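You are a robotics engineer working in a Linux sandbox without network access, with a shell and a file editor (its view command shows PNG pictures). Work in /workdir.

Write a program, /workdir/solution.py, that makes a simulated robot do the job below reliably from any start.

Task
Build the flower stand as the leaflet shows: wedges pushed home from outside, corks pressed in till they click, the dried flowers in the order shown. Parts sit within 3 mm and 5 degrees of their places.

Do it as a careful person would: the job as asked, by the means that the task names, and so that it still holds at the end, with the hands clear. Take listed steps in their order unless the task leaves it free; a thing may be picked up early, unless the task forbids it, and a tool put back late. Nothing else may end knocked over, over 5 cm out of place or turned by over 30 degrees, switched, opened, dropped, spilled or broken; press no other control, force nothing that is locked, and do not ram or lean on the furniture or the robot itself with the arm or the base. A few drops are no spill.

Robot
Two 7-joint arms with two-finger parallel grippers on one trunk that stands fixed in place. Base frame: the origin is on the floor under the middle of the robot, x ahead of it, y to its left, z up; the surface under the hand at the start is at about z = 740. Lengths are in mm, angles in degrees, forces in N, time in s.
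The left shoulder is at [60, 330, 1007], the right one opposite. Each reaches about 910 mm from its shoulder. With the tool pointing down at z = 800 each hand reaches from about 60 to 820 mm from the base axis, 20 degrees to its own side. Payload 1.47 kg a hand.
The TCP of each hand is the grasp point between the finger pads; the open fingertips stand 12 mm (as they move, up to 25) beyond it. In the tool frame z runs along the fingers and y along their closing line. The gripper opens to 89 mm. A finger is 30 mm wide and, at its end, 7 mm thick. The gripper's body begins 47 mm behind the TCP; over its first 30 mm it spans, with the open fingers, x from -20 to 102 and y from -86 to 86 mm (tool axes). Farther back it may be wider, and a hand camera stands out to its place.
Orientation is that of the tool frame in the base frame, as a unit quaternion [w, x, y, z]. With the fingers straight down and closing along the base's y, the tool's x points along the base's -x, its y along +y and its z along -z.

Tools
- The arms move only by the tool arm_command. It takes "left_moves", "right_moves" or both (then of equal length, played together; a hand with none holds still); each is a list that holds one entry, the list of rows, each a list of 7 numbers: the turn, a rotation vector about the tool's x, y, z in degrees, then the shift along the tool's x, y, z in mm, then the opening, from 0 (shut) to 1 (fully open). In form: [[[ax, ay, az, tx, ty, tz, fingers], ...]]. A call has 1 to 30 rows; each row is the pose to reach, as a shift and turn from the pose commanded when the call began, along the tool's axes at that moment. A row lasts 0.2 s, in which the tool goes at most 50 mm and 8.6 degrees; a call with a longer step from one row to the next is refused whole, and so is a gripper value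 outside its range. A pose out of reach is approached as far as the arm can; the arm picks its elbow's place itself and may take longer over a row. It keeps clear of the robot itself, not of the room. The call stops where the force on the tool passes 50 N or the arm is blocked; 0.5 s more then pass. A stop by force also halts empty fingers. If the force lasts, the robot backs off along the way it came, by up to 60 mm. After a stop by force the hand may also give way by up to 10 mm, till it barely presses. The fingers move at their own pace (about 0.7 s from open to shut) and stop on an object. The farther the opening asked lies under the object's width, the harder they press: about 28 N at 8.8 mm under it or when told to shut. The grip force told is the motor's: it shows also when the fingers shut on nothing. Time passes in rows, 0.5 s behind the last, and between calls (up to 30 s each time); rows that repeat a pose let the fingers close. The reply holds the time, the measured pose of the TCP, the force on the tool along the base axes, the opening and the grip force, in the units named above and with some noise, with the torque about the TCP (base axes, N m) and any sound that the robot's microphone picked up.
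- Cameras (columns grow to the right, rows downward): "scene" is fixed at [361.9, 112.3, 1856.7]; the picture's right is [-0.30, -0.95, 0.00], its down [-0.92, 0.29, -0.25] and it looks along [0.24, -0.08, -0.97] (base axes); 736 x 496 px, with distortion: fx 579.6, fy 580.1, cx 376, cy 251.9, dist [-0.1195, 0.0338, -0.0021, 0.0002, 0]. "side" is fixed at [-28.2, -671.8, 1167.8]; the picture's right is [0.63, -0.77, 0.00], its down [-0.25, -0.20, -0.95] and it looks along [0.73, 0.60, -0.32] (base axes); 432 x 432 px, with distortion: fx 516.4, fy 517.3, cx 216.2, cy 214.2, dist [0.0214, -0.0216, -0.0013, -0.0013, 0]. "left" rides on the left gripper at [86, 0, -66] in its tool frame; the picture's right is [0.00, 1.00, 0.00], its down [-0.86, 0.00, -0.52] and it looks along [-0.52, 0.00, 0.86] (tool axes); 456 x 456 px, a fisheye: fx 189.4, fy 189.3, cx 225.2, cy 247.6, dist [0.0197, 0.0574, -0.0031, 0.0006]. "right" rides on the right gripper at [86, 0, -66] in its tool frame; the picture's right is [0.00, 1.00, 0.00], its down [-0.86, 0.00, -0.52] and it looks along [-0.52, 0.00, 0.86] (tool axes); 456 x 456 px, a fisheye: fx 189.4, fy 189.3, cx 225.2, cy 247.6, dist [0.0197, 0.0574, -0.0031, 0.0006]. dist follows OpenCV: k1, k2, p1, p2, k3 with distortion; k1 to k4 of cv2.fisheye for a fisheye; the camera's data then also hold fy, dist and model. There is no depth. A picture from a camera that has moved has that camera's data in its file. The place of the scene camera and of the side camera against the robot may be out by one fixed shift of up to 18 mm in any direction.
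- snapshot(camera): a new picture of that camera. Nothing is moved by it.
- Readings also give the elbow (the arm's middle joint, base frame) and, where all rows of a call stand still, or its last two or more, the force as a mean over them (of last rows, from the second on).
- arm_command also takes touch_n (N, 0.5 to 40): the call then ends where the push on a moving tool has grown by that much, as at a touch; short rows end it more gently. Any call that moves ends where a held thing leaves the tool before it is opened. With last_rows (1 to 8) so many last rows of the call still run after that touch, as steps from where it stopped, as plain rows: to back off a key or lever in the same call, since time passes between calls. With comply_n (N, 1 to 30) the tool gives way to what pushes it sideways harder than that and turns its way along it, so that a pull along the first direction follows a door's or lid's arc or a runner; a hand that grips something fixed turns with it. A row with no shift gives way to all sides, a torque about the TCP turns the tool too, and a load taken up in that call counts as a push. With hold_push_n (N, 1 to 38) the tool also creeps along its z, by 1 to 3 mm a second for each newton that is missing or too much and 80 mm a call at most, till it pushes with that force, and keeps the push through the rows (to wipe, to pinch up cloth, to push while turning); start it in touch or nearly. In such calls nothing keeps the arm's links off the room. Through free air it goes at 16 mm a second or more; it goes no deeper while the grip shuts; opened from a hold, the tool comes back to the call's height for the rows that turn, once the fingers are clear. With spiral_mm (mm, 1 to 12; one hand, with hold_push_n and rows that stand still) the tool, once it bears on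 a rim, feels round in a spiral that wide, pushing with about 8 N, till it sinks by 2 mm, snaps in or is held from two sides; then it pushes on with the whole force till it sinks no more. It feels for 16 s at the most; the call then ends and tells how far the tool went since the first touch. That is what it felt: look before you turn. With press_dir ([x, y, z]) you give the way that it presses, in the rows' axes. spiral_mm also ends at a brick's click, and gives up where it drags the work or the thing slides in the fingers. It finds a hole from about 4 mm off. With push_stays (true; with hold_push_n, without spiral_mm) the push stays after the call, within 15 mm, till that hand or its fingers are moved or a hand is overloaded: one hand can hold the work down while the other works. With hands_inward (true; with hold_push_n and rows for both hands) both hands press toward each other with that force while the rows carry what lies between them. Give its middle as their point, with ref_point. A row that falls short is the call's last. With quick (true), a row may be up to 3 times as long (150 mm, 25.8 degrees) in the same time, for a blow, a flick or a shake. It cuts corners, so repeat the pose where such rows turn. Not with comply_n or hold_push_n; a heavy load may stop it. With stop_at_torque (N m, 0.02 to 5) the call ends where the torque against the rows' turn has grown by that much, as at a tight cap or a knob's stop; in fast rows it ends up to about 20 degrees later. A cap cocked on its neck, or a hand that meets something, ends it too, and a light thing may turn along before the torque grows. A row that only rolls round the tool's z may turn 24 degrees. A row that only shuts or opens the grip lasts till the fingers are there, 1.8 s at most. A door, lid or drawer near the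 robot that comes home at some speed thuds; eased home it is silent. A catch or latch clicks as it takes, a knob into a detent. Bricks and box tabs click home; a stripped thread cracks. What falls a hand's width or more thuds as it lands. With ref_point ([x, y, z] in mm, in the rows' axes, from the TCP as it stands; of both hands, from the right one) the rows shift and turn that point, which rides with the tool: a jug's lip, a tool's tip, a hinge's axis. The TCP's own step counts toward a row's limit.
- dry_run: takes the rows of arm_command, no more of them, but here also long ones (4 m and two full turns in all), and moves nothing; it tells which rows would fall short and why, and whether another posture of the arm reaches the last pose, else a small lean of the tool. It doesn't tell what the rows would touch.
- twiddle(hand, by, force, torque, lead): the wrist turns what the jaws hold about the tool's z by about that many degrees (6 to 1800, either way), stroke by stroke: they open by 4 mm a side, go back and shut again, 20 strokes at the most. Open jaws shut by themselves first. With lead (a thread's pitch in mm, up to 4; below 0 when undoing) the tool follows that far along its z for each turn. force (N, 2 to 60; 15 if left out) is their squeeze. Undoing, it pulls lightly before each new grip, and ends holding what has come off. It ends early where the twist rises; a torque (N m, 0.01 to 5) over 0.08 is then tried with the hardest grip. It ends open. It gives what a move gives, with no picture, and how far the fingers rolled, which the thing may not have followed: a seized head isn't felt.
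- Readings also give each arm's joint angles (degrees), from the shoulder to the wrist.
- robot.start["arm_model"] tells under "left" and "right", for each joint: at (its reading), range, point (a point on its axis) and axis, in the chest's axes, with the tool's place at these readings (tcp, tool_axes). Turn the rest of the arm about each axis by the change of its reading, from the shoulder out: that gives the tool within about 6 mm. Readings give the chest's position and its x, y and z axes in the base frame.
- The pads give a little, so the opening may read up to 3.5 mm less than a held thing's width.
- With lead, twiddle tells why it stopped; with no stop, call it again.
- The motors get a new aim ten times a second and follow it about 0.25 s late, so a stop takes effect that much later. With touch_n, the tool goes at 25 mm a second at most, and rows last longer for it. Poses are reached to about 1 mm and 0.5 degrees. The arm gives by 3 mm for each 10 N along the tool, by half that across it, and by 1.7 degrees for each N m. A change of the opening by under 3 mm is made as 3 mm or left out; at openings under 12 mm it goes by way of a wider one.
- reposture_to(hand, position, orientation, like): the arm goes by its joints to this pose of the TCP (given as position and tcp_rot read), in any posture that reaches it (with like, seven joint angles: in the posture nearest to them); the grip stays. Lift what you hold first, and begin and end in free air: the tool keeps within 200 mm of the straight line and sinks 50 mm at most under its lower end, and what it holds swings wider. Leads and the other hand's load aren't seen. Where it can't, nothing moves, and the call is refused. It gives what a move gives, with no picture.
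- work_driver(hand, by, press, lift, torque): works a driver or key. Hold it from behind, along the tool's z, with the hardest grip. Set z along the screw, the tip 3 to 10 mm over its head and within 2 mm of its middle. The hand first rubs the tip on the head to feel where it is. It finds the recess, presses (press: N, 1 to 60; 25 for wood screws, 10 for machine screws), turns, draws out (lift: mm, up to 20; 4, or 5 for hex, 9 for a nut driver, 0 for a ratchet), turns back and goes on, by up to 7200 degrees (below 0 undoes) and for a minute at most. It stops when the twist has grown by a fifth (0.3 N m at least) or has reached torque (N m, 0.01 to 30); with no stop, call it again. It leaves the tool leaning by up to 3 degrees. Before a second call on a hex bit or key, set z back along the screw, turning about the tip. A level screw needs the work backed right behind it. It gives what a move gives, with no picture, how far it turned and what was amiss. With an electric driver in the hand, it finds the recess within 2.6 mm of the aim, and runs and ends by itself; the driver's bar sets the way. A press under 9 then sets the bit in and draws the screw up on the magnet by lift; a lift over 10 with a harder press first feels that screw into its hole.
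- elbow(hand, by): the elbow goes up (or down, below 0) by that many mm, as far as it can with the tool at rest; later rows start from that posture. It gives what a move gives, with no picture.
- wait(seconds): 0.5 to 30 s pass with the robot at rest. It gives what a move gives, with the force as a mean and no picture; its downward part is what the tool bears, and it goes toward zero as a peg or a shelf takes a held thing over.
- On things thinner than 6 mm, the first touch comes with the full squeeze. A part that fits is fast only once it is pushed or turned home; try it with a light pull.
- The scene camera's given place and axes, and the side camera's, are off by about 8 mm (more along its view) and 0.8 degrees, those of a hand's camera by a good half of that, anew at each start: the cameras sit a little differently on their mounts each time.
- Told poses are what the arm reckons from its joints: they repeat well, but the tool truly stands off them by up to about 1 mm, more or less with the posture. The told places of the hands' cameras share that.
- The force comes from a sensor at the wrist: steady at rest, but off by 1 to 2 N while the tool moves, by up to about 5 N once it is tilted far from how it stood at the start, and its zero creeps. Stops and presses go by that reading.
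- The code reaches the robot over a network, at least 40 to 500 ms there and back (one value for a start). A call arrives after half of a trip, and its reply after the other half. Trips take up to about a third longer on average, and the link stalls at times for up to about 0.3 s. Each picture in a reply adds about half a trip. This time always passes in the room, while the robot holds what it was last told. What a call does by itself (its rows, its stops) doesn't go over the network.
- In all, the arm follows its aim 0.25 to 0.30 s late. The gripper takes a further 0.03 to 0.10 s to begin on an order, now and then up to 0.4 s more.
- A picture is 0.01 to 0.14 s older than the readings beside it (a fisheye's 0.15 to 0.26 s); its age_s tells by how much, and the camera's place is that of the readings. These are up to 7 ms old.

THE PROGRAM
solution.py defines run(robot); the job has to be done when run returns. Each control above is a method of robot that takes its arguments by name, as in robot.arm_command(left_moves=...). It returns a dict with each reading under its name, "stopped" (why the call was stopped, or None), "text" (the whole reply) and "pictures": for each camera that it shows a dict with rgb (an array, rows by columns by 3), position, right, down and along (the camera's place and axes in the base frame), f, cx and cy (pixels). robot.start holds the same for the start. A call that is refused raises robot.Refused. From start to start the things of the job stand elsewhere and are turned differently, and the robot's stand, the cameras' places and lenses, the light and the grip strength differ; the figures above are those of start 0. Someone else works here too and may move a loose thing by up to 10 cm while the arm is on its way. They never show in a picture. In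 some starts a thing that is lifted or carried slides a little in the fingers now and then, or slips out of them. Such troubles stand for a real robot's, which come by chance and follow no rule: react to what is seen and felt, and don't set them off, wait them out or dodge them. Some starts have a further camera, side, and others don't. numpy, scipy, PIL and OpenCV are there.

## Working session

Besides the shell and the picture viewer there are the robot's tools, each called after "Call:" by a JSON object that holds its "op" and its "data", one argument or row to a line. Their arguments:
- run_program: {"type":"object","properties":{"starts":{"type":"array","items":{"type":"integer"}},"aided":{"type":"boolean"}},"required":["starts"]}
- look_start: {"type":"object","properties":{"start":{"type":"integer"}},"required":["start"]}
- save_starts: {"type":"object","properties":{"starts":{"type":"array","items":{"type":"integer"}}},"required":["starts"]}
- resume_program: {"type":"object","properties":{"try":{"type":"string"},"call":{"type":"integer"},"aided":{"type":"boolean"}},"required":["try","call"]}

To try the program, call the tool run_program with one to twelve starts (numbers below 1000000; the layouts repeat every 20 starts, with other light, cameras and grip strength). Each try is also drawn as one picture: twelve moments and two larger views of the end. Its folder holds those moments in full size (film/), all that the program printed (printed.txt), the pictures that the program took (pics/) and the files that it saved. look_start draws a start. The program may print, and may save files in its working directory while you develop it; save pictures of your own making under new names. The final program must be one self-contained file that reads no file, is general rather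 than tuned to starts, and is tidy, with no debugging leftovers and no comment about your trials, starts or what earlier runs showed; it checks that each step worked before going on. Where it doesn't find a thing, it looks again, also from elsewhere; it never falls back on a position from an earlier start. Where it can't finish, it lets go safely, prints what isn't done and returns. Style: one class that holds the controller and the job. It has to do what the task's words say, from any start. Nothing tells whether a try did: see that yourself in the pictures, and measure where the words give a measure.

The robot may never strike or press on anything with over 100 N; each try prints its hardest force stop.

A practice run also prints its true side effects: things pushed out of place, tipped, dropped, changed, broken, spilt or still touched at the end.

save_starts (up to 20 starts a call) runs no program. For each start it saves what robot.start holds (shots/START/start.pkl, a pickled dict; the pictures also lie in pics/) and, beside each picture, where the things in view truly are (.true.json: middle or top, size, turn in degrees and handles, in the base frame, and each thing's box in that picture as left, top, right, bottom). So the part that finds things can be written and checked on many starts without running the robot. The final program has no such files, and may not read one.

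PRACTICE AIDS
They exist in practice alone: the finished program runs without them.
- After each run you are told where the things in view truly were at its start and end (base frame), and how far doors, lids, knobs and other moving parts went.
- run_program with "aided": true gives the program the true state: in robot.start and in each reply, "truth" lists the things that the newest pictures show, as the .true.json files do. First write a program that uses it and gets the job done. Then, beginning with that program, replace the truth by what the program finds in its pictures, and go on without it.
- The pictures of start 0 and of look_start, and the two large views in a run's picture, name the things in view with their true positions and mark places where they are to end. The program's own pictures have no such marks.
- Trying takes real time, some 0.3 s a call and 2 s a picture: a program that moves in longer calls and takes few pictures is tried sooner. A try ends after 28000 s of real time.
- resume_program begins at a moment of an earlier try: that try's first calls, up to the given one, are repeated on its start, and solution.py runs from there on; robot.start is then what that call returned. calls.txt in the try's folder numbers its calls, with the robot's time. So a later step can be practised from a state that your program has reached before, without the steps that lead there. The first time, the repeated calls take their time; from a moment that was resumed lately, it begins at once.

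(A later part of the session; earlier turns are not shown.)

```bash
cd /workdir && cat src/40_see.py src/45_find.py
```

```text
    # ------------------------------------------------------------ cameras

    def take_view(self, hand, picture):
        """A hand camera's picture, with the camera's pose as the calibrated mount gives it."""
        left, _, right = np.linalg.svd(np.c_[picture['right'], picture['down'], picture['along']])
        self.mounts.setdefault(hand, inverse(self.tool(hand)) @ pose(picture['position'], left @ right))
        rgb = cv2.GaussianBlur(picture['rgb'].astype(np.float32), (0, 0), 0.6)
        gripper = Record(pose=self.tool(hand), shape=gripper_shape(round(self.width(hand))))
        view = Record(hand=hand, pose=gripper.pose @ self.mounts[hand], lens=picture, rgb=rgb, gripper=gripper,
                      shades=cv2.transform(rgb, SHADES) / np.percentile(rgb[60:280, 80:-80], 80), colours={})
        if hand not in self.rays:
            self.rays[hand] = self.pixel_rays(view)
        return view

    def pixel_rays(self, view):
        """The rays of every second pixel in the camera's axes; they are zero outside the picture's circle."""
        lens, (rows, columns) = view.lens, view.rgb.shape[:2]
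        pixels = np.stack(np.meshgrid(np.arange(0.5, columns, 2), np.arange(0.5, rows, 2)), -1)
        flat = (pixels - (lens['cx'], lens['cy'])) / (lens['f'], lens['fy'])
        angles = np.linspace(0, 1.5, 300)
        angle = np.interp(norm(flat), angles * np.polyval([*lens['dist'][::-1], 1], angles ** 2), angles)[..., None]
        rays = np.concatenate([unit(flat) * np.sin(angle), np.cos(angle)], -1)
        return (rays * self.in_picture(view, pixels)[..., None]).astype(np.float32)

    @staticmethod
    def project(view, points):
        lens, camera = view.lens, view.pose.astype(points.dtype)
        local = (points - camera[:3, 3]) @ camera[:3, :3]
        off_axis = np.sqrt(local[..., 0] ** 2 + local[..., 1] ** 2) + 1e-6
        angle = np.minimum(np.arctan2(off_axis, local[..., 2]), 1.5)
        (k1, k2, k3, k4), square = map(float, lens['dist']), angle * angle
        scale = angle * (1 + square * (k1 + square * (k2 + square * (k3 + square * k4)))) / off_axis
        return np.stack([lens['f'] * scale * local[..., 0] + lens['cx'],
                         lens['fy'] * scale * local[..., 1] + lens['cy']], -1).astype(np.float32)

    @staticmethod
    def in_picture(view, pixels):
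        size = np.array(view.rgb.shape[1::-1])
        return ((norm(pixels - (view.lens['cx'], view.lens['cy'])) < 0.5 * size[0])
                & (pixels > 5).all(-1) & (pixels < size - 6).all(-1))

    @staticmethod
    def depth(eye, rays, things, margin):
        """How far each ray from the eye goes before it meets one of the things."""
        result = np.full(len(rays), np.inf)
        for thing in things:
            toward = carry(thing.pose, thing.shape.middle) - eye
            along = rays @ toward
            gap = toward @ toward - (thing.shape.radius + 4) ** 2
            near = gap < np.maximum(along, 0) ** 2
            if near.any():
                result[near] = np.minimum(result[near], first_hit(
                    thing.shape.solids, carry(inverse(thing.pose), eye), rays[near] @ thing.pose[:3, :3], margin))
        return result

    def find_edge(self, views):
        """Measures how far ahead the table begins: there the views show a step in shade all along."""
        ahead = np.arange(300.0, 560)
        ground = np.stack(np.meshgrid(ahead, np.arange(-500.0, 500, 10), TABLE), -1)[:, :, 0]
        steps = counts = 0
        for view in views:
            pixels = self.project(view, ground)
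            seen = self.in_picture(view, pixels) & (pixels[..., 1] < 290) & (norm(ground - view.pose[:3, 3]) < 450)
            shades, seen = cv2.remap(view.shades, pixels, None, cv2.INTER_LINEAR), seen[:, 8:] & seen[:, :-8]
            steps += (np.minimum(norm(shades[:, 8:] - shades[:, :-8]), 0.15) * seen).sum(0)
            counts += seen.sum(0)
        self.edge = ahead[4 + np.argmax(np.convolve(steps / (counts + 20), np.hanning(15), 'same'))]

    def balance_white(self, hand, views):
        """Takes the commonest bright colour that the camera saw on the table for neutral."""
        ground = np.meshgrid(self.edge + np.arange(30, 430, 8), np.arange(-600.0, 600, 8), TABLE)
        ground = np.stack(ground, -1).reshape(-1, 3)
        colours = []
        for view in views:
            pixels = self.project(view, ground)
            column, row = pixels[self.in_picture(view, pixels) & (pixels[:, 1] < 290)].astype(int).T
            colours.append(view.rgb[row, column] + 1)
        colours = np.concatenate(colours)
        colours = colours[(colours[:, 1] > np.percentile(colours[:, 1], 40)) & (colours.max(1) < 250)]
        tints = np.log(colours) @ TINTS[:2].T
        alike = np.ones(len(tints), bool)
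        for _ in range(4):
            alike = (np.abs(tints - np.median(tints[alike], 0)) < (0.1, 0.03)).all(1)
        self.whites[hand] = np.median(colours[alike], 0).astype(np.float32)

    def colour_map(self, view, colour):
        """How much each pixel speaks for (1) or against (-1) that colour."""
        if not view.colours:
            smooth = cv2.GaussianBlur(view.rgb, (0, 0), 0.7) / self.whites[view.hand]
            red, green, blue = cv2.split(np.log(smooth + 0.03))
            unclipped = np.maximum(red, green + np.minimum(green - blue, 0.2))
            view.tints = cv2.transform(cv2.merge([np.where(view.rgb[..., 0] > 248, unclipped, red), green, blue]), TINTS)
        if colour not in view.colours:
            bounds = cv2.split(cv2.transform(view.tints, np.array(COLOURS[colour])))
            votes = np.clip(np.minimum.reduce(bounds), -1, 1)
            view.colours[colour] = (votes + cv2.erode(votes, None)) / 2 if colour == 'oak' else votes
        return view.colours[colour]

    # ------------------------------------------------------------ fitting models to pictures

    def visible_edges(self, view, thing, others):
        """The edge samples of the thing that the view should show, and how far each can be trusted."""
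        model, eye = thing.shape.edges, view.pose[:3, 3]
        rays = model.points - carry(inverse(thing.pose), eye)
        distance = norm(rays)
        rays = rays / distance[:, None]
        facing = -dot(model.normals, rays[:, None])
        wide = model.widths * facing * (view.lens['f'] / distance)[:, None]
        outline = (facing[:, 0] > 0) != (facing[:, 1] > 0)
        crease = ~model.smooth & (facing > 0).all(1)
        chosen = np.flatnonzero((outline | crease) & (np.abs(dot(rays, model.tangents)) < 0.95))
        chosen = chosen[self.in_picture(view, self.project(view, carry(thing.pose, model.points[chosen])))]
        world = rays[chosen] @ thing.pose[:3, :3].T
        free = np.minimum(self.depth(eye, world, [thing, *others], -0.7), self.depth(eye, world, [view.gripper], 2.0))
        chosen = chosen[free > distance[chosen]]
        narrow = ~model.smooth & (np.where(outline, wide.max(1), wide.min(1)) < 3.5)
        trust = np.where(narrow, np.where(outline, 0.4, 0.15), 1.0)
        return Record(view=view, thing=thing, chosen=chosen, outline=outline[chosen], trust=trust[chosen])

    def measure_edges(self, edges, reach, by_colour):
        """Finds how many pixels each edge sample lies from the edge in the picture, and how clear that is."""
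        view, model, place = edges.view, edges.thing.shape.edges, edges.thing.pose
        points, tangents = carry(place, model.points[edges.chosen]), model.tangents[edges.chosen] @ place[:3, :3].T
        rays = points - view.pose[:3, 3]
        across = unit(np.cross(rays, tangents))
        across *= np.sign(dot(across, model.normals[edges.chosen].sum(1) @ place[:3, :3].T))[:, None]
        pixel = norm(rays)[:, None] / view.lens['f']
        at = self.project(view, points)
        step = self.project(view, points + pixel * across) - at
        aside = 1.3 * unit(self.project(view, points + pixel * tangents) - at)
        offsets = np.arange(-reach - 1.5, reach + 1.6, 0.5, dtype=np.float32)
        line = at[:, None] + offsets[:, None] * step[:, None]
        picture = self.colour_map(view, edges.thing.shape.colour) if by_colour else view.shades
        strips = [cv2.remap(picture, line + side * aside[:, None], None, cv2.INTER_LINEAR) for side in (-1, 0, 1)]
        profile = sum(strips) / 3
        if by_colour:
            slope = np.maximum(profile[:, :-4] - profile[:, 4:], 0) * edges.outline[:, None] * 0.3
        else:
            slope = norm(profile[:, 4:] - profile[:, :-4])
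        peaks = (slope[:, 1:-1] >= slope[:, :-2]) & (slope[:, 1:-1] > slope[:, 2:])
        best = 1 + np.argmax(peaks * np.sqrt(slope[:, 1:-1]) * np.exp(-(offsets[3:-3] / reach) ** 2), 1)
        rows = np.arange(len(best))
        before, top, after = (slope[rows, best + k] for k in (-1, 0, 1))
        edges.offset = offsets[best + 2] + 0.25 * np.clip((after - before) / (2 * top - before - after + 1e-6), -1, 1)
        slant = 0 if by_colour else norm((strips[2] - strips[0])[rows, best + 2])
        edges.clear = peaks[rows, best - 1] * top ** 2 / (top ** 2 + 2 * slant ** 2 + 0.05 ** 2)
        edges.points, edges.across = points, across / pixel

    def fit(self, things, views, freedoms, stages, others=()):
        """Moves things and cameras, as far as the freedoms let them, till the models' edges lie on the pictures'.

        Returns the edge samples as last measured.
        """
        spread = np.concatenate([freedom.spread for freedom in freedoms])
        total, samples = np.zeros(len(spread)), []
        for number, (reach, by_colour) in enumerate(stages):
            if number % 2 == 0:
                samples = [self.visible_edges(view, thing, [other for other in (*things, *others) if other is not thing])
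                           for view in views for thing in things]
                samples = [edges for edges in samples if len(edges.chosen)]
            if not samples:
                break
            for edges in samples:
                self.measure_edges(edges, reach, by_colour)
            slopes = np.concatenate([np.concatenate([self.edge_slopes(edges, freedom) for freedom in freedoms], 1)
                                     for edges in samples])
            offsets = np.concatenate([edges.offset for edges in samples])
            weights = np.concatenate([edges.clear * edges.trust for edges in samples])
            change = np.zeros(len(spread))
            for scale in (reach, reach / 2, reach / 3, reach / 3):
                weighted = slopes.T * (weights / (1 + ((offsets - slopes @ change) / scale) ** 2) ** 2)
                change = np.linalg.solve(weighted @ slopes + np.diag(spread ** -2.0),
                                         weighted @ offsets - total / spread ** 2)
            total += change
            for edges, moves in zip(samples, np.split(slopes @ change, np.cumsum([len(e.chosen) for e in samples]))):
                edges.offset -= moves
            for freedom, twist in zip(freedoms, change.reshape(-1, 6)):
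                motion = pose(twist[:3]) @ turn(twist[3:], 1)
                freedom.motion = freedom.motion @ motion
                for member in freedom.members:
                    frame = member.pose if freedom.frame is None else freedom.frame
                    member.pose = frame @ motion @ inverse(frame) @ member.pose
                if freedom.frame is not None:
                    freedom.frame = moved(freedom.frame, freedom.frame[:3, :3] @ twist[:3])
        return samples

    @staticmethod
    def agreement(samples, things):
        """The share of the things' edges that the pictures bear out."""
        samples = [edges for edges in samples if among(edges.thing, things)]
        borne = sum(edges.trust @ (edges.clear * np.exp(-edges.offset ** 2)) for edges in samples)
        return borne / (sum(edges.trust.sum() for edges in samples) + 5)

    @staticmethod
    def edge_slopes(edges, freedom):
        """How many pixels the edge samples move for each mm and degree of a freedom."""
        for member, sign in ((edges.thing, 1), (edges.view, -1)):
            if among(member, freedom.members):
                frame = member.pose if freedom.frame is None else freedom.frame
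                across = sign * edges.across @ frame[:3, :3]
                return np.c_[across, np.radians(np.cross(carry(inverse(frame), edges.points), across))]
        return np.zeros((len(edges.chosen), 6))

    def fill(self, thing, views):
        """By what share more of the thing's area in view shows its colour than not."""
        points, normals = carry(thing.pose, thing.shape.faces.points), thing.shape.faces.normals @ thing.pose[:3, :3].T
        gain = total = 0
        for view in views:
            eye, pixels = view.pose[:3, 3], self.project(view, points)
            rays = unit(points - eye)
            free = self.depth(eye, rays, [*self.known(thing), view.gripper], 0.5) > norm(points - eye) - 2
            areas = np.maximum(-dot(normals, rays), 0) * free * self.in_picture(view, pixels)
            areas *= np.minimum(1, 250 / norm(points - eye)) ** 6
            gain += areas @ cv2.remap(self.colour_map(view, thing.shape.colour), pixels[None], None, cv2.INTER_LINEAR)[0]
            total += areas.sum()
        return gain / (total + norm(normals).sum() / 27)

    # ------------------------------------------------------------ searching pictures for things

    def cover(self, view, things, afresh=True):
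        """Marks in the view how far away known things are, and which colour they account for."""
        eye, rays = view.pose[:3, 3], (self.rays[view.hand] @ view.pose[:3, :3].T).reshape(-1, 3)
        if afresh:
            to_table = (TABLE - eye[2]) / np.minimum(rays[:, 2], -1e-3)
            view.range = np.where(rays.any(1), self.depth(eye, rays, [view.gripper], 2.0), 0)
            beyond = eye[0] + to_table * rays[:, 0] < self.edge + 10
            view.accounted = {colour: beyond & (colour in ('oak', 'walnut', 'slate', 'cream')) for colour in COLOURS}
        for thing in things:
            depth = self.depth(eye, rays, [thing], 2.0)
            view.range = np.minimum(view.range, depth + 4)
            view.accounted[thing.shape.colour] |= depth < np.inf

    def votes(self, view, colour, points):
        """Whether the view shows that colour at the points (1) or not (-1), and whether they are hidden from it."""
        rows, columns = view.rgb.shape[:2]
        pixels = self.project(view, points) + 0.5
        column = np.clip(pixels[..., 0], 0, columns - 1).astype(np.int32)
        row = np.clip(pixels[..., 1], 0, rows - 1).astype(np.int32)
        coarse = (row >> 1) * self.rays[view.hand].shape[1] + (column >> 1)
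        distance = norm(points - view.pose[:3, 3].astype(points.dtype))
        seen, sharpness = view.range[coarse] > distance, np.minimum(1, 300 / distance) ** 4
        vote = self.colour_map(view, colour)[row, column]
        return sharpness * np.where(seen & ~(view.accounted[colour][coarse] & (vote > 0)), vote, 0), sharpness * ~seen

    def silhouette(self, model, poses, views, step=1):
        """For each pose, how much more of the thing's area shows its colour than not, and how much of it counts."""
        poses, (gain, counted) = poses.astype(np.float32), np.zeros((2, len(poses)))
        points = carry_all(poses, model.faces.points[::step].astype(np.float32))
        normals = step * model.faces.normals[::step].astype(np.float32) @ poses[:, :3, :3].transpose(0, 2, 1)
        for view in views:
            areas = np.maximum(dot(normals, unit(view.pose[:3, 3].astype(np.float32) - points)), 0)
            vote, hidden = self.votes(view, model.colour, points)
            gain += dot(areas, vote - 0.1 * hidden)
            counted += dot(areas, np.abs(vote))
        return gain, counted

    def coloured_points(self, colour, views, points):
        """Those of the points at which the views agree on that colour."""
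        votes = np.array([self.votes(view, colour, points)[0] for view in views])
        return points[votes.sum(0) > 0.3 * np.abs(votes).sum(0) + min(0.55, 0.25 * len(views))]

    def best_views(self, views, point, count):
        """The nearest views that have the point in the picture."""
        views = [view for view in views if self.in_picture(view, self.project(view, point))]
        return sorted(views, key=lambda view: norm(view.pose[:3, 3] - point))[:count]

    def guess_poses(self, kind, rest, seeds, count):
        """Random poses in that way of resting which put some point of the thing on one of the seeds."""
        model, random = SHAPES[kind], self.random
        poses = motions(np.zeros((count, 3)), np.outer(random.uniform(0, 360, count), Z)) @ rest
        anchors = model.middle + 0.8 * (random.choice(model.faces.points, count) - model.middle)
        poses[:, :3, 3] = random.choice(seeds, count) - dot(poses[:, :3, :3], anchors[:, None])
        lowest = poses[:, 2, 3] + carry(rest, model.corners)[:, 2].min()
        level = TABLE + model.levels[np.abs(lowest[:, None] - TABLE - model.levels).argmin(1)]
        poses[:, 2, 3] += np.where((lowest < level + 10) | (kind in FLAT_THINGS), level - lowest, 0)
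        return poses

    def sunk(self, kind, poses):
        """For each pose of a thing, how deep it would lie in the table or in the base of a tray."""
        corners = carry_all(poses, SHAPES[kind].corners)
        floor = np.full(corners.shape[:2], TABLE)
        for tray in self.known() * (kind not in LARGE_THINGS):
            if 'tray' in tray.kind:
                floor[(np.abs(carry(inverse(tray.pose), corners)[..., :2]) < (126, 116)).all(-1)] = TABLE + 8
        return np.maximum(0, (floor - corners[..., 2]).max(1))

    def climb(self, kind, poses, views, sizes, tilting):
        """Improves each pose by random steps of falling size, for the thing's silhouette to match the views."""
        model, trials = SHAPES[kind], 20
        for size in sizes:
            steps = self.random.normal(size=(len(poses), trials, 6)) * self.random.random((len(poses), trials, 1))
            steps[:, 0] = steps[:, :trials // 2, 2:5] = 0
            steps = size * model.span * steps.reshape(-1, 6) * [1, 1, kind not in FLAT_THINGS, tilting, tilting, 1]
            tried = np.repeat(poses, trials, 0)
            middles = carry_all(tried, model.middle[None])[:, 0]
            tried[:, :3, 3] -= middles
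            tried = motions(middles + steps[:, :3], steps[:, 3:] * 80 / model.span) @ tried
            tried[:, 2, 3] += self.sunk(kind, tried)
            gains = self.silhouette(model, tried, views, 2 if size > 0.1 else 1)[0].reshape(-1, trials)
            poses = tried[np.arange(len(poses)) * trials + gains.argmax(1)]
        order = np.argsort(-gains.max(1))
        return poses[order], gains.max(1)[order]

    @staticmethod
    def distinct(model, poses, share=0.5):
        """The poses without those that are much like an earlier one."""
        kept = []
        for place in poses:
            corners = carry_all(place @ model.symmetries, model.corners)
            if all(norm(corners - carry(other, model.corners)).max(1).min() > share * model.span for other in kept):
                kept.append(place)
        return np.array(kept)

    def at_rest(self, kind, place, within):
        """The pose of rest on a level surface that is near this pose, if there is one."""
        model = SHAPES[kind]
        ups = (model.rests[:, None] @ model.symmetries)[..., 2, :3].reshape(-1, 3)
        if len(model.symmetries) > 2:
            ups = (model.rests @ turn(Z, 180 - heading(place[2])))[:, 2, :3]
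        up = ups[np.argmax(ups @ place[2, :3])]
        if up @ place[2, :3] > np.cos(np.radians(6 + 150 / model.span)):
            place = about(carry(place, model.middle), tip_onto(place[:3, :3] @ up, Z)) @ place
            gaps = TABLE + model.levels - carry(place, model.corners)[:, 2].min()
            place = moved(place, Z * gaps[np.abs(gaps).argmin()])
            if np.abs(gaps).min() < within and self.sunk(kind, place[None])[0] < 3:
                return place
        return None

    def rate(self, thing, views, free, stages, others):
        """Fits a thing to the views, and notes how well its edges and its colour then agree with them."""
        thing.edges = self.agreement(self.fit([thing], views, [free], stages, others), [thing])
        gain, counted = self.silhouette(thing.shape, thing.pose[None], views)
        thing.fill = gain[0] / (counted[0] + 30)
        thing.score = (thing.edges + 0.3 * thing.fill + 0.07 * thing.level - 0.15 * (thing.pose[2, 2] < -0.5)
                       - 0.15 * (self.sunk(thing.kind, thing.pose[None])[0] > 4))
        return thing

    def try_pose(self, kind, place, level, views, others):
        """Fits a thing to the views from this pose, level or free to tilt."""
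        thing = Record(kind=kind, shape=SHAPES[kind], pose=place, level=level)
        shifts, turns = ((4, 4, 0.1), (0.03, 0.03, 6)) if level else (3, 6)
        stages = WIDE_STAGES if kind in LARGE_THINGS else COLOUR_STAGES if kind == 'tube' else STAGES
        return self.rate(thing, views, freedom([thing], pose(self.middle(thing)), shifts, turns), stages, others)

    def along_stalk(self, model, place, views):
        """The pose of a flower that lies with its head there, and its stalk where the views show a thin line."""
        head = (model.neck + model.radius) / 2 * Z
        poses = motions(np.tile(carry(place, head), (240, 1)), np.outer(np.arange(0, 360, 1.5), Z))
        poses = poses @ model.rests[1] @ pose(-head)
        line = carry_all(poses, np.outer(np.linspace(5, model.neck - 5, 25), Z))
        beside, ridges = 5 * poses[:, None, :3, 1], 0
        for view in views:
            left, middle, right = (cv2.remap(view.shades, self.project(view, line + side * beside), None,
                                             cv2.INTER_LINEAR) for side in (-1, 0, 1))
            ridges += np.clip(dot(middle - left, middle - right), 0, 0.005).sum(1)
        return poses[np.argmax(ridges)]

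    def best_fit(self, kind, seeds, views, others):
        """The pose in which a thing of that kind best accounts for the coloured points."""
        model, flat, poses = SHAPES[kind], kind in FLAT_THINGS, []
        for rest in model.rests:
            guesses = self.guess_poses(kind, rest, seeds, 300)
            poses += list(guesses[np.argsort(-self.silhouette(model, guesses, views, 3)[0])[:4]])
        poses, gains = self.climb(kind, np.array(poses), views, (0.35, 0.25, 0.2, 0.12), False)
        poses = self.distinct(model, poses[gains >= gains[0] - 0.5 * abs(gains[0])])[:6]
        if kind in LARGE_THINGS:
            poses, gains = self.climb(kind, poses[:2], views, (0.25, 0.2, 0.15, 0.1, 0.1, 0.07, 0.05), False)
            place = self.at_rest(kind, poses[0], 12)
            fits = [self.try_pose(kind, poses[0] if place is None else place, place is not None, views, others)]
            fits += [self.try_pose(kind, fits[0].pose @ other, fits[0].level, views, others)
                     for other in LOOK_ALIKES[kind.split()[-1]]]
            if flat or max(thing.edges for thing in fits) > self.sure:
                return max(fits, key=lambda thing: thing.score)
        poses = self.distinct(model, [*poses, *[poses[0] @ about(model.middle, turn(axis, 180)) for axis in (X, Y, Z)]])
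        poses, gains = self.climb(kind, poses, views, (0.2, 0.12, 0.08, 0.05), False)
        tilted, more = self.climb(kind, poses[:3], views, (0.25, 0.2, 0.15, 0.1, 0.07, 0.05), True)
        poses, gains, fits = np.r_[poses, tilted], np.r_[gains, more], []
        places = list(self.distinct(model, poses[gains >= gains.max() - 0.25 * abs(gains.max())], 0.25)[:8])
        places += [thing.was for thing in self.of_kind(kind) if thing.pose is None and thing.was is not None
                   and norm(seeds - thing.last).min() < model.span]
        if kind in FLOWERS:
            places.append(self.along_stalk(model, places[0], views))
        for place in places:
            fits.append(self.try_pose(kind, place, False, views, others))
            place = self.at_rest(kind, fits[-1].pose, 5)
            if place is not None:
                fits.append(self.try_pose(kind, place, True, views, others))
        return max(fits, key=lambda thing: thing.score)

    def search(self, kind, count, views, known, points):
        """Looks among the points for so many things of a kind that are none of the known things."""
        model, found, doubtful = SHAPES[kind], [], []
        seeds = self.coloured_points(model.colour, views, points)
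        for _ in range(count + 4):
            if len(found) == count or len(seeds) < 2:
                break
            crowd = cKDTree(seeds).query_ball_point(seeds, model.span, return_length=True)
            middle = seeds[np.argmax(crowd * np.interp(seeds[:, 0] - self.edge, (380, 460), (1, 0.1)))]
            near = norm(seeds - middle) < 1.2 * model.span
            chosen = self.best_views(views, middle.astype(float), 10 if kind in FLAT_THINGS else 6)
            thing = self.best_fit(kind, seeds[near], chosen, [*known, *found])
            self.log('search', kind, len(seeds), near.sum(), carry(thing.pose, model.middle).round(1), 'fill %.2f edges %.2f' % (thing.fill, thing.edges), thing.level)  #DBG
            if thing.fill > 0.3 and thing.edges > self.sure:
                found.append(thing)
                for view in views:
                    self.cover(view, [thing], afresh=False)
                seeds = self.coloured_points(model.colour, views, seeds)
            else:
                doubtful += [thing] * bool(thing.fill > 0 and thing.edges + 0.1 * thing.fill > 0.8 * self.sure)
                seeds = seeds[~near]
        for thing in sorted(doubtful, key=lambda each: -each.score):
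            if len(found) < count and all(norm(self.middle(thing) - self.middle(other)) > model.span for other in found):
                found.append(thing)
                for view in views:
                    self.cover(view, [thing], afresh=False)
        return found

    @staticmethod
    def middle(thing):
        return carry(thing.pose, thing.shape.middle)
```

```bash
cd /workdir && cat src/50_world.py src/52_track.py
```

```text
    # ------------------------------------------------------------ keeping track of where things are

    def known(self, *left_out):
        return [thing for thing in self.things if thing.pose is not None and not among(thing, left_out)]

    def of_kind(self, kind):
        return [thing for thing in self.things if thing.kind == kind]

    def stand(self):
        """The plinth and all that has been put on it."""
        return [self.plinth, *[thing for thing in self.things if thing.seat is not None]]

    def search_points(self, kind, around, reach):
        """A grid of the points within reach of a place that a thing of that kind might fill."""
        model = SHAPES[kind]
        heights = {round(level + z - carry(rest, model.corners)[:, 2].min()) for rest in model.rests
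                   for level in model.levels[:2] for z in [carry(rest, model.middle)[2]]}
        if kind in ('post', 'tube'):
            heights |= {25, 80}
        if reach < 400 and kind not in FLAT_THINGS:
            heights |= {30, 45, 60, 80, 100, 120, 135}
        step = np.clip(model.span / 6, 4, 12)
        points = np.stack(np.meshgrid(self.edge + np.arange(10, 480, step), np.arange(-700, 600, step),
                                      TABLE + np.array(sorted(heights))), -1).reshape(-1, 3)
        return points[norm(points[:, :2] - around[:2]) < reach].astype(np.float32)

    def find_lost(self, views, around, reach, kinds=KIT):
        """Searches the views, within reach of a place, for the things whose whereabouts are unknown."""
        for view in views:
            self.cover(view, self.known())
        for kind in dict.fromkeys(kinds):
            lost = [thing for thing in self.of_kind(kind) if thing.pose is None]
            found = self.as_laid_out(kind, views) if lost and kind in LAID_OUT else []
            if lost and not found:
                found = self.search(kind, len(lost), views, self.known(), self.search_points(kind, around, reach))
            for thing, match in zip(lost, found):
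                thing.pose, thing.level = match.pose, match.level

    def as_laid_out(self, kind, views):
        """The thing in its place on the tray, if the views show it there."""
        holder, places = LAID_OUT[kind]
        holder, fits = self.of_kind(holder)[0], []
        for place in places * (holder.pose is not None):
            thing = Record(kind=kind, shape=SHAPES[kind], pose=holder.pose @ place, level=kind not in FLOWERS)
            if thing.level:
                free, stages = freedom([thing], thing.pose, (1, 0.6, 0.1), (0.1, 0.05, 0.5)), STAGES[2:]
            else:
                free, stages = freedom([thing], thing.pose @ shift(z=25), 0.3, (2, 2, 0.1)), STAGES
            fits.append(self.rate(thing, self.best_views(views, self.middle(thing), 5), free, stages, self.known()))
            self.log('laid out', kind, 'fill %.2f edges %.2f' % (thing.fill, thing.edges))  #DBG
        found = sorted([thing for thing in fits if thing.edges > 0.22 and (thing.fill > 0.2 or kind == 'sign')],
                       key=lambda thing: -thing.score)[:1]
        for view in views:
            self.cover(view, found, afresh=False)
        return found

    def calibrate(self, views):
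        """Finds the large things and, by them, how the cameras truly sit on the hands."""
        self.find_edge(views)
        for hand in HANDS:
            self.balance_white(hand, [view for view in views if view.hand == hand])
        for self.sure, kinds, stages in ((0.0, LARGE_THINGS[:2], [(reach, True) for reach in (12, 10, 8, 6, 4, 3)]),
                                         (0.4, LARGE_THINGS, [(reach, False) for reach in (5, 4, 3, 2, 2, 1.5)])):
            for thing in self.things:
                thing.pose = None
            self.find_lost(views, np.zeros(3), np.inf, kinds)
            mounts = [freedom([view for view in views if view.hand == hand], None, 6, 0.7) for hand in HANDS]
            shakes = [freedom([view], None, 0.3, 0.08) for view in views]
            places = [freedom([thing], thing.pose, (8, 8, 0.05), (0.02, 0.02, 3)) for thing in self.known()]
            self.fit(self.known(), views, mounts + shakes + places, stages)
            for hand, mount in zip(HANDS, mounts):
                self.mounts[hand] = self.mounts[hand] @ mount.motion
            self.find_edge(views)

    def lose(self, thing):
        thing.last, thing.was = self.middle(thing), thing.pose
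        thing.pose, thing.seat, thing.clear = None, None, False

    def look(self, hand):
        picture = self.robot.snapshot(camera=hand)['pictures'][hand]
        return self.take_view(hand, picture)

    def look_from(self, hand, tool):
        self.travel(hand, tool)
        return self.look(hand)

    def survey(self):
        """Looks over the whole table with both hands for all that is lost, each time from other places."""
        if self.surveys == 6:
            raise LookupError(', '.join(thing.kind for thing in self.things if thing.pose is None) + ' not found')
        self.surveys += 1
        views = [self.take_view(hand, picture) for hand, picture in self.state.get('pictures', {}).items()
                 if hand in HANDS]
        for hand, side in zip(HANDS, (1, -1)):
            self.openings[hand] = WIDEST
            for offset in SURVEY_ROUND * (1, side, 1) + (self.surveys > 1) * self.random.uniform(-50, 50, (5, 3)) * (1, 1, 0):
                tool = tool_pose(SURVEYED[hand] + offset, heading(-offset), 6) @ shift(-86, 0, 66)
                if self.postures(hand, [tool])[1][0] < np.inf:
                    views.append(self.look_from(hand, tool))
        self.keep('survey', views)  #DBG
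        if self.plinth.pose is None and not self.stand()[1:]:
            self.calibrate(views)
        self.recheck(views)
        self.find_lost(views, np.zeros(3), np.inf)
        for thing in self.things:
            if thing.pose is None and 'tray' in thing.kind:
                thing.pose = thing.was
        self.note_seats()
        self.report('survey', self.things)  #DBG

    def recheck(self, views):
        """Loses those things that the views show not to be where they were."""
        for thing in self.obstacles():
            if not among(thing, self.stand()) and self.fill(thing, views) < -0.2:
                self.log('gone', thing.kind, self.fill(thing, views))  #DBG
                self.lose(thing)

    def inspect(self, place):
        """Looks closely at a place, from three sides, for the things that are lost."""
        place = np.minimum(place, (np.inf, np.inf, max(TABLE, self.relief(self.obstacles())[-1].ravel()[cells(place)]) + 30))
        hand, tools = self.vantages(HANDS, place, 3)
        views = [self.look_from(hand, tool) for tool in tools]
        self.keep('inspect', views, place=place)  #DBG
        self.recheck(views)
        lost = [thing for thing in self.things if thing.pose is None]
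        self.find_lost(views, place, 140, [thing.kind for thing in lost
                                           if thing.last is not None and norm((thing.last - place)[:2]) < 140])
        for thing in lost:
            thing.clear = thing.pose is not None and norm(self.middle(thing) - place) < 60
            if thing.pose is not None or thing.last is not None and norm((thing.last - place)[:2]) < 60:
                thing.last = None
        self.note_seats()
        self.report('inspect', lost)  #DBG

    def confirm(self, thing, view):
        """Fits a thing anew just before it is taken, and makes sure that it still is where it was."""
        before, others = thing.pose, self.known(thing)
        if thing.level:
            free = freedom([thing], pose(self.middle(thing)), (2.5, 2.5, 0.3), (0.03, 0.03, 3))
        elif thing.kind in FLOWERS:
            free = freedom([thing], thing.pose @ shift(z=25), 0.7, (1, 1, 0.1))
        else:
            free = freedom([thing], pose(self.middle(thing)), 1, 1)
        self.keep('confirm', [view], thing=thing)  #DBG
        samples = self.fit([thing], [view], [free], STAGES if thing.shape.colour != 'slate' else FINE_STAGES, others)
        thing.edges, thing.fill = self.agreement(samples, [thing]), self.fill(thing, [view])
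        self.log('confirm', thing.kind, 'edges %.2f fill %.2f moved %.1f' % (thing.edges, thing.fill, apart(before, thing.pose)))  #DBG
        self.report('confirm', [thing])  #DBG
        doubtful = thing.edges < (0.3 if thing.fill < -0.1 else 0.18)
        if doubtful or norm(carry(before, thing.shape.middle) - self.middle(thing)) > 4:
            self.lose(thing)
            self.recheck([view])
            raise RuntimeError(f'the {thing.kind} is not where it was')

    # ------------------------------------------------------------ keeping track of the stand

    def nominal(self, kind, seat, short=0.0):
        """The pose of a part in its seat, or so far short of it, by the plinth alone."""
        return self.plinth.pose @ STEPS[kind].seats[seat] @ pose(short * unit(STEPS[kind].entry))

    def holder(self, kind, seat):
        """The part of the stand that takes a part in this seat."""
        return min([thing for thing in self.stand() if thing.kind == STEPS[kind].into] or [self.plinth],
                   key=lambda thing: apart(thing.pose, self.nominal(kind, seat)))

    def seat_pose(self, kind, seat, short=0.0):
        """The pose of a part in its seat, or so far short of it, by the part that takes it."""
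        holder = self.holder(kind, seat)
        off = pose() if holder is self.plinth else holder.pose @ inverse(self.nominal(holder.kind, holder.seat))
        return off @ self.nominal(kind, seat, short)

    def free_seats(self, kind):
        return [seat for seat in range(len(STEPS[kind].seats)) if all(thing.seat != seat for thing in self.of_kind(kind))]

    def note_seats(self):
        """Counts those things to the stand that were found in a seat."""
        for thing in self.obstacles():
            if thing.kind in STEPS and thing.seat is None and self.plinth.pose is not None:
                for seat in self.free_seats(thing.kind):
                    off = inverse(self.nominal(thing.kind, seat)) @ thing.pose
                    slack = 9 if thing.kind in ('wedge', 'tube', *FLOWERS) else 4.5
                    if norm(carry(off, thing.shape.middle) - thing.shape.middle) < slack and off[2, 2] > 0.99:
                        thing.seat, thing.pose = seat, self.nominal(thing.kind, seat)

    def fit_stand(self, place, views, stages, taken=None):
        """Fits the stand to the views from this pose of the plinth, and with it the load if it is taken so."""
        parts, before = self.stand(), [thing.pose for thing in self.things]
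        self.plinth.pose = pose((*place[:2, 3], TABLE)) @ turn(Z, heading(place[:, 0]))
        for thing in parts[1:]:
            thing.pose = self.nominal(thing.kind, thing.seat, 7 * (thing.kind == 'wedge' and not thing.home))
        freedoms = [freedom(parts, self.plinth.pose, (4, 4, 0.5), (0.15, 0.15, 3))]
        freedoms += [freedom([thing], thing.pose, *STEPS[thing.kind].slack) for thing in parts[1:]]
        freedoms += [freedom([view], None, 0.7, 0.15) for view in views[1:]]
        if taken is not None:
            thing, tool = self.load.thing, self.tool(self.load.hand)
            thing.pose, parts = tool @ inverse(taken), parts + [thing]
            freedoms.append(freedom([thing], tool @ shift(z=15), (0.6, 0.4, 0.6), (0.3, 0.5, 0.3)))
        samples = self.fit(parts, views, freedoms, stages, self.known(*parts))
        result = Record(score=self.agreement(samples, parts), parts=parts, poses=[thing.pose for thing in parts],
                        edges=[self.agreement(samples, [thing]) for thing in parts], taken=taken,
                        seen=[sum(edges.trust.sum() for edges in samples if edges.thing is thing) for thing in parts])
        for thing, old in zip(self.things, before):
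            thing.pose = old
        return result

    def search_stand(self, views):
        """The pose of the plinth, some way from where it was, in which the whole stand best matches the views."""
        parts, poses = self.stand()[:7], self.plinth.pose[None]
        for view in views:
            self.cover(view, [])
        for size, count in ((70, 1500), (25, 100), (10, 50), (4, 50)):
            steps = size * self.random.normal(size=(count * len(poses), 3))
            poses = np.repeat(poses, count, 0) @ motions(steps * (1, 1, 0), steps * (0, 0, 0.4))
            gains = sum(self.silhouette(thing.shape, poses @ inverse(self.plinth.pose) @ thing.pose, views, 2)[0]
                        for thing in parts)
            poses = poses[np.argsort(-gains)[:6]]
        return poses[0]

    def slid_grasp(self, views, stages):
        """How the load sits in the hand if it is free to have slid and swung between the fingers."""
        thing, tool = Record(**vars(self.load.thing)), self.tool(self.load.hand)
        free = freedom([thing], tool @ shift(z=15), (4, 0.4, 4), (0.4, 8, 0.4))
        self.fit([thing], views, [free], stages, self.obstacles())
        return inverse(thing.pose) @ tool

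    def sight(self, views, *guesses):
        """Finds the stand, and what a hand holds, precisely; the first view's camera counts as true."""
        self.keep('sight', views, guesses=guesses)  #DBG
        start, taken = self.plinth.pose, self.load.taken if self.load else None
        fits = [self.fit_stand(place, views, FINE_STAGES, taken) for place in (start, *guesses)]
        for searching in (False, True):
            best = max(fits, key=lambda fit: fit.score)
            if not searching or best.score < 0.4:
                place = self.fit_stand(self.search_stand(views) if searching else start, views, WIDE_STAGES).poses[0]
                fits.append(self.fit_stand(place, views, FINE_STAGES, taken))
                fits[-1].score -= 0.01
        best = max(fits, key=lambda fit: fit.score)
        if self.load and (len(views) > 1 or self.load.thing.kind not in FLOWERS):
            slid = max((self.fit_stand(best.poses[0], views, FINE_STAGES, self.slid_grasp(views, stages))
                        for stages in (WIDE_STAGES, SHADE_STAGES)), key=lambda fit: fit.edges[-1])
            self.log('slid', '%.2f %.2f' % (best.edges[-1], slid.edges[-1]), (slid.poses[-1] - best.poses[-1])[:3, 3].round(1), turn_between(best.poses[-1], slid.poses[-1]).round(1))  #DBG
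            best = slid if slid.edges[-1] > best.edges[-1] + 0.2 and slid.seen[-1] > 15 else best
        self.log('sight', ' '.join('%.2f' % fit.score for fit in fits), 'SLID' * (best.taken is not taken), 'moved %.1f' % apart(start, best.poses[0]), ' '.join('%s %.2f/%d' % (thing.kind[:4], e, n) for thing, e, n in zip(best.parts, best.edges, best.seen)))  #DBG
        if best.score < 0.25:
            raise RuntimeError('the stand is not to be made out')
        for thing, place, edges, seen in zip(best.parts, best.poses, best.edges, best.seen):
            thing.pose, thing.edges, thing.seen = place, edges, seen
        if self.load:
            self.load.grasp.pose, self.load.taken = inverse(best.poses[-1]) @ self.tool(self.load.hand), best.taken
        self.report('sight', [best.parts[0], best.parts[-1]])  #DBG

    def is_missing(self, thing, views, closely):
        """Whether the views speak against a part being in its seat; glass is too faint there to tell."""
        fill = self.fill(thing, views)
        if thing.kind == 'tube' or not closely:
            return thing.kind != 'tube' and fill < -0.45 and thing.edges < 0.2
        return (fill < (-0.1 if thing.edges < 0.3 else -0.45)
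                or thing.kind == 'post' and thing.edges < 0.18 and thing.seen > 25)

    def check_seated(self, things, views):
        """Makes sure that these parts are to be seen in their seats."""
        self.sight(views)
        self.log('check', ' '.join('%s %.2f/%.2f' % (thing.kind[:4], thing.edges, self.fill(thing, views)) for thing in things))  #DBG
        missing = [thing for thing in things if self.is_missing(thing, views, len(things) == 1)]
        for thing in missing:
            self.lose(thing)
        if missing:
            raise RuntimeError(f'the {missing[0].kind} is not in its seat')
```

```bash
cd /workdir && cat src/55_plan.py
```

```text
    # ------------------------------------------------------------ planning

    def shoulder(self, hand):
        return self.arms[hand].points[0]

    def reach_costs(self, hand, tools, heights, *ways):
        """The strain of each tool pose and of the poses on the ways from it; infinite where the arm can't do them."""
        costs = np.full(len(tools), np.inf)
        near = np.flatnonzero(norm(tools[:, :3, 3] - 170 * tools[:, :3, 2] - self.shoulder(hand)) < 735)
        if len(near):
            joints, strain = self.postures(hand, tools[near])
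            strain += 0.004 * np.abs(joints - self.joints(hand)).sum(1)
            costs[near] = np.where(self.arm_room(heights, hand, joints) > 8, strain, np.inf)
            for way in ways:
                fine = costs[near] < np.inf
                near, joints = near[fine], joints[fine]
                if len(near):
                    costs[near] += 0.3 * self.postures(hand, way[near], joints)[1]
        return costs

    def hold_costs(self, places, options, maps, away, seated=False):
        """What it costs to hold a thing, by place, hand, grasp and symmetry; places holds the symmetries of each.

        The hand has to come and go both along its own axis and by the shift away, which is in the thing's frame at
        a seat and else in the base frame.
        """
        shorts = [pose(unit(away) * (grasp.short or 0) * seated) for grasp in options]
        tools = places[:, None] @ np.array([short @ grasp.pose for short, grasp in zip(shorts, options)])[:, None]
        lifted = tools.copy()
        lifted[..., :3, 3] += places[:, None, :, :3, :3] @ away if seated else away
        lean, roll = np.degrees(np.arccos(np.clip(-tools[..., 2, 2], -1, 1))), np.degrees(np.abs(tools[..., 2, 1]))
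        room = np.full(lean.shape, np.inf)
        for k, grasp in enumerate(options):
            cloud = gripper_cloud(grasp.opening, grasp.width, STAND_OFF)
            left = (lean[:, k] < 93) & (roll[:, k] < 25) & (grasp.short is not None or not seated)
            for heights, cost in zip(maps, (13, 8, 3, 1, 0)):
                for poses in (tools, lifted)[:1 + away[:2].any()]:
                    if left.any():
                        left[left] = self.headroom(heights, poses[:, k][left], cloud) > 0.8
                room[:, k][left] = cost * (0.4 if seated else 1) + grasp.cost / 2
        costs, clear = np.full((2, *room.shape), np.inf), room < np.inf
        tools, lifted = tools[clear], lifted[clear]
        for cost, hand in zip(costs, HANDS):
            cost[clear] = self.reach_costs(hand, tools, maps[-1], lifted, tools @ shift(z=-STAND_OFF))
        noise = self.random.exponential(0.01 + min(self.setbacks, 3), (2, 1, len(options), 1))
        return np.moveaxis(costs + room + (lean / 70) ** 2 + (roll / 7) ** 2 + noise, 0, 1)

    def best_hold(self, places, options, maps):
        """The hand, the grasp and the one of the places that suit best."""
        costs = self.hold_costs(places[None], options, maps, 30 * Z)[0]
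        if costs.min() == np.inf:
            raise RuntimeError('no hand gets at it')
        hand, grasp, place = np.unravel_index(costs.argmin(), costs.shape)
        return HANDS[hand], options[grasp], place

    def free_table(self, things, lowest=TABLE):
        """A flat map of how far each point is from these things, the leaflet, and ground under the lowest height."""
        heights = self.relief(things)[0]
        free = ((lowest <= heights) & (heights <= TABLE)).astype(np.uint8)
        return cv2.distanceTransform(free, cv2.DIST_L2, 5).ravel()

    def parking_places(self, thing, count):
        """Random poses in which the thing may be put down on the bare table, many of them at its front edge."""
        model, random, ways = thing.shape, self.random, STEPS[thing.kind].parked
        if thing.pose[2, 2] < 0.9 and not self.load or self.giving_up:
            ways = [*ways, pose(axes=thing.pose[:3, :3])]
        spots = random.uniform((self.edge + 50, -450, 0), (790, 450, 0), (30 * count, 3))
        if thing.kind == 'wedge':
            spots[::2, 0] = self.edge + random.uniform(30, 44, 15 * count)
        places = motions(spots, np.outer(random.uniform(0, 360, len(spots)), Z))
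        places = places @ random.choice(ways, len(spots)) @ pose(-model.middle)
        corners = carry_all(places, model.corners)
        places[:, 2, 3] += TABLE + 8 * (thing.kind in FLOWERS) - corners[..., 2].min(1)
        room = np.minimum(self.free_table(self.known(thing))[cells(corners)], 520 - np.abs(corners[..., 1]))
        return places[room.min(1) > 20][:count]

    @staticmethod
    def variants(thing):
        """The poses in which the thing looks as it does now; the first of a round thing has its y level."""
        spin = heading(thing.pose[2]) if len(thing.shape.symmetries) > 2 else 0
        return thing.pose @ turn(Z, spin) @ thing.shape.symmetries

    def plan(self, thing, parks=0, more=()):
        """The first move on the cheapest way of a thing to a seat, over so many places on the table if that helps.

        It tells the hand and the grasp, which may be one of those more, the thing's pose as it is to be taken, and
        where it goes: to a seat, turned by a symmetry, if its turn has come, or else to a place on the table.
        """
        model, maps, seats = thing.shape, self.relief(self.known(thing)), self.free_seats(thing.kind)
        usual, poses = len(GRASPS[thing.kind]), self.variants(thing)
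        options = GRASPS[thing.kind] + ([self.load.grasp] if self.load else list(more))
        if self.load:
            source = np.full((2, len(options), 1), np.inf)
            source[HANDS.index(self.load.hand), -1] = 0
        else:
            source = self.hold_costs(poses[None], options, maps, 60 * Z)[0]
        goals = np.array([self.seat_pose(thing.kind, seat) @ model.symmetries for seat in seats])
        seating = self.hold_costs(goals, options, maps, STEPS[thing.kind].entry, True)
        due = thing.kind == self.open_step()[0] and not self.giving_up
        totals = [np.where(due, seating + source.min(2)[..., None] + (self.load.handicap if self.load else 0), np.inf)]
        if parks and source.min() < np.inf:
            places = self.parking_places(thing, parks)[:, None] @ model.symmetries[::1 + len(poses) // 12]
            parking = self.hold_costs(places, options, maps, 40 * Z)
            own = parking[:, :, :usual].min(3).reshape(len(places), -1)
            onward = DETOUR + (own + seating[:, :, :usual].min((0, 3)).ravel()).min(1)
            onward = np.minimum(onward, DETOUR + (own + (own + onward[:, None]).min(0)).min(1))
            onward = onward if due and not more else np.minimum(onward, 60)
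            totals.append(parking + source.min(2)[..., None] + onward[:, None, None, None])
        total = min(totals, key=np.min)
        place, hand, grasp, symmetry = np.unravel_index(total.argmin(), total.shape)
        move = Record(cost=total.min(), thing=thing, hand=HANDS[hand], grasp=options[grasp], seat=None,
                      pose=poses[source[hand, grasp].argmin()])
        if total is totals[0]:
            move.seat, move.symmetry = seats[place], model.symmetries[symmetry]
        else:
            move.place = places[place, symmetry]
        return move

    def loose_grasps(self, thing):
        """Random grasps from above that get some hold of the thing as it lies: enough to take it to a freer place."""
        random, count = self.random, 9000 // min(len(thing.shape.symmetries), 8)
        points = carry(thing.pose, random.permutation(thing.shape.cloud)[:600])
        lines = [heading(axis) for other in (thing, *self.of_kind('parts tray')) if other.pose is not None
                 for axis in other.pose[:3, :3].T if abs(axis[2]) < 0.6]
        yaws = random.choice(lines, count) + 7.5 * random.integers(48, size=count) * (random.random(count) < 0.8)
        leans = random.choice((0, 0, 6, 12, 20, 30, 45), count) * random.choice((-1, 1), count)
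        tips = (motions(random.choice(points, count), np.outer(yaws + 90 * random.integers(4, size=count), Z))
                @ motions(random.uniform((-14, 0, -10), (14, 0, -2), (count, 3)), np.outer(180 - leans, Y)))
        tips[:, 2, 3] = np.maximum(tips[:, 2, 3], max(TABLE, points[:, 2].min()) + 1.3 + 16 * np.abs(tips[:, 2, 0]))
        found = []
        for tip in tips:
            local = (points - tip[:3, 3]) @ tip[:3, :3]
            between = local[(np.abs(local[:, 0]) < 17) & (local[:, 2] < 0.5)]
            if len(between) < 10 or local[:, 2].min() < -42:
                continue
            ends = between[:, 1].min(), between[:, 1].max()
            on_pads = between[(np.abs(between[:, 0]) < 11) & (between[:, 2] < -2.5)]
            patches = [on_pads[np.abs(on_pads[:, 1] - end) < 0.6] for end in ends]
            if all(map(len, patches)):
                a, b = (patch.mean(0) for patch in patches)
                width, askew = 2 * round((ends[1] - ends[0]) / 2), norm((a - b) * (1, 0, 1)) / norm(a - b)
                lever = norm(carry(tip, (a + b) / 2) - self.middle(thing))
                if 4 < width < 70 and askew < 0.5:
                    grip = inverse(self.variants(thing)[0]) @ tip @ shift(0, sum(ends) / 2, -fingertip(width))
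                    found.append(Record(pose=grip, width=width, least=2, opening=width + 8, short=None,
                                        cost=8 * askew + (lever / 25) ** 2 - 14 / max(a[2], b[2])))
        return found

    def way_out(self, thing, *waiting):
        """A move that takes the thing out of a tight spot, or one that first takes away what is in the way of that."""
        near = [(norm((self.middle(other) - self.middle(thing))[:2]), other)
                for other in self.known(thing, *waiting, *self.stand()) if other.kind in STEPS]
        near = [other for distance, other in sorted(near, key=lambda pair: pair[0]) if distance < 220]
        options, costs = GRASPS[thing.kind] + ([] if thing.kind in FLOWERS else self.loose_grasps(thing)), []
        for count in range(len(near) + 1):
            maps = self.relief(self.known(thing, *near[:count]))
            costs.append(self.hold_costs(self.variants(thing)[None], options, maps, 60 * Z).min((0, 1, 3)))
            if costs[-1].min() < 9:
                break
        count = np.argmin(np.min(costs, 1) + 4 * np.sqrt(np.arange(len(costs))))
        self.log('way out', thing.kind, len(options), np.min(costs, 1).round(1), [other.kind for other in near[:count]])  #DBG
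        if count:
            return self.way_out(near[count - 1], thing, *waiting)
        return self.plan(thing, 150, [options[k] for k in np.argsort(costs[0])[:12]])

    def vantages(self, hands, point, count, leans=(0, 25), backs=(55, 80, 115, 160, 210), beside=None):
        """A hand and poses of its tool from which it sees the point closely and from different sides."""
        rows = np.array([(yaw, lean, back) for yaw in range(0, 360, 20) for lean in leans for back in backs])
        tools = np.array([tool_pose(point, yaw, lean) @ shift(-20, 0, -back) for yaw, lean, back in rows])
        rays = carry_all(tools, np.array([[86, 0, -66]]))[:, 0] - point
        heights, cloud = self.relief(self.obstacles())[-1], gripper_cloud(WIDEST, 0)
        clear = self.headroom(np.maximum(heights, self.safe_height() - 20), tools, cloud) > 20
        hidden = self.depth(point, unit(rays), [*self.obstacles(), *(beside or [])], 2.0) < norm(rays)
        choices = []
        for hand in hands:
            costs = rows[:, 2] / 25 + 6 * hidden + self.reach_costs(hand, tools, heights) + self.random.random(len(rows))
            joints = self.postures(hand, tools)[0]
            costs[~clear | bool(beside) & (self.nearness(hand, joints) < ARMS_APART + 30)] = np.inf
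            chosen, total = [], 0
            for _ in range(count):
                chosen, total = chosen + [costs.argmin()], total + costs.min()
                costs = costs + 25 * np.maximum(0, unit(rays) @ unit(rays[chosen[-1]]) - 0.6)
            chosen.sort(key=lambda k: joints[k, 6] * -np.sign(self.joints(hand)[6]))
            choices.append((total, hand, tools[chosen]))
        total, hand, tools = min(choices, key=lambda choice: choice[0])
        if total == np.inf:
            raise RuntimeError('no camera gets a view')
        self.openings[hand] = WIDEST
        return hand, tools

    def site_costs(self, sites, free):
        """How unhandy it is to build with the plinth at each of the poses."""
        parts, rails = (min(HANDS, key=lambda hand: norm(self.shoulder(hand) - self.middle(self.of_kind(kind)[0])))
                        if self.of_kind(kind)[0].pose is not None else side
                        for kind, side in (('parts tray', 'right'), ('dark rail', 'left')))
        row = carry_all(sites, np.array([(x, ROW_Y, 0) for x in (-135, 0, 135)]))
        reaches = np.c_[norm((row - self.shoulder(parts))[..., :2]) - 640, norm((row[:, 1] - self.shoulder(rails))[:, :2]) - 650]
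        facing = dot(sites[:, :2, 1], unit((row[:, 1] - self.shoulder(parts) * (1, 0.5, 0))[:, :2]))
        tall = self.free_table([thing for thing in self.known(*self.stand()) if thing.kind in FLOWERS], 0)
        return ((np.maximum(reaches, 0) / 30) ** 2).sum(1) + 8 * (1 - facing) \
            + (np.maximum(0, 130 - tall[cells(row)].min(1)) / 30) ** 2 \
            + np.maximum(0, 30 - free[cells(carry_all(sites, self.plinth.shape.corners))].min(1)) / 12

    def plan_drag(self, post):
        """A hand, its grasp of the post and the plinth's way to a handier place; None if there is none."""
        shares, start = np.linspace(0, 1, 19)[:, None], self.plinth.pose
        free, outline = self.free_table(self.known(*self.stand())), surface([block(244, 100, 0, 0)], 12)
        outline = outline[(np.abs(outline[:, :2]) > (121, 49)).any(1)].astype(np.float32)
        begin = np.array([*start[:2, 3], heading(start[:, 0])])
        ends = self.random.uniform((self.edge + 60, -220, begin[2] - 215), (720, 220, begin[2] + 215), (20000, 3))
        costs = self.site_costs(self.planar(ends), free) + np.abs(ends - begin) @ (0.002, 0.002, 0.003)
        fits = free[cells(carry_all(self.planar(ends), outline))].min(1) > 10
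        useful = np.flatnonzero(fits & (costs < self.site_costs(start[None], free)[0] - 1))
        chosen = np.repeat(useful[np.argsort(costs[useful])][:1500], 4)
        middles = (begin + ends[chosen]) / 2 + self.random.normal(size=(len(chosen), 3)) * (70, 70, 40) * (np.arange(len(chosen)) % 4)[:, None] / 2
        ways = (1 - shares) ** 2 * begin + 2 * shares * (1 - shares) * middles[:, None] + shares ** 2 * ends[chosen, None]
        ways = self.planar(ways.reshape(-1, 3)).reshape(-1, len(shares), 4, 4)
        room = np.array([free[cells(carry_all(way, outline))].min(1) for way in ways.astype(np.float32)]).reshape(-1, len(shares))
        ways = ways[(room >= np.minimum(8, room[:, :1] - 0.5 + 40 * shares.T)).all(1)]
        heights = self.relief(self.known(*self.stand()))[-1]
        grips = STEPS['post'].seats[post.seat] @ np.array([grasp.pose for grasp in DRAGS])
        for way in ways[np.unique(np.geomspace(1, max(1, len(ways)), 25).astype(int)) - 1] if len(ways) else []:
            tools, choices = way[::3] @ grips[:, None], []
            for hand in HANDS:
                joints, strain = self.postures(hand, tools.reshape(-1, 4, 4))
                leaps = np.abs(np.diff(joints.reshape(len(DRAGS), -1, 7), axis=1)).max((1, 2))
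                strain = np.where(leaps < 80, strain.reshape(len(DRAGS), -1).max(1), np.inf)
                choices += [(cost, hand, grasp) for cost, grasp, poses in zip(strain, DRAGS, tools) if cost < 10
                            and self.headroom(heights, poses, gripper_cloud(grasp.opening, grasp.width, STAND_OFF)).min() > 5]
            if choices:
                return *min(choices, key=lambda choice: choice[0])[1:], way
        return None

    @staticmethod
    def planar(rows):
        """Poses on the table from rows of x, y and yaw."""
        return motions(np.c_[rows[:, :2], np.full(len(rows), TABLE)], np.outer(rows[:, 2], Z))
```

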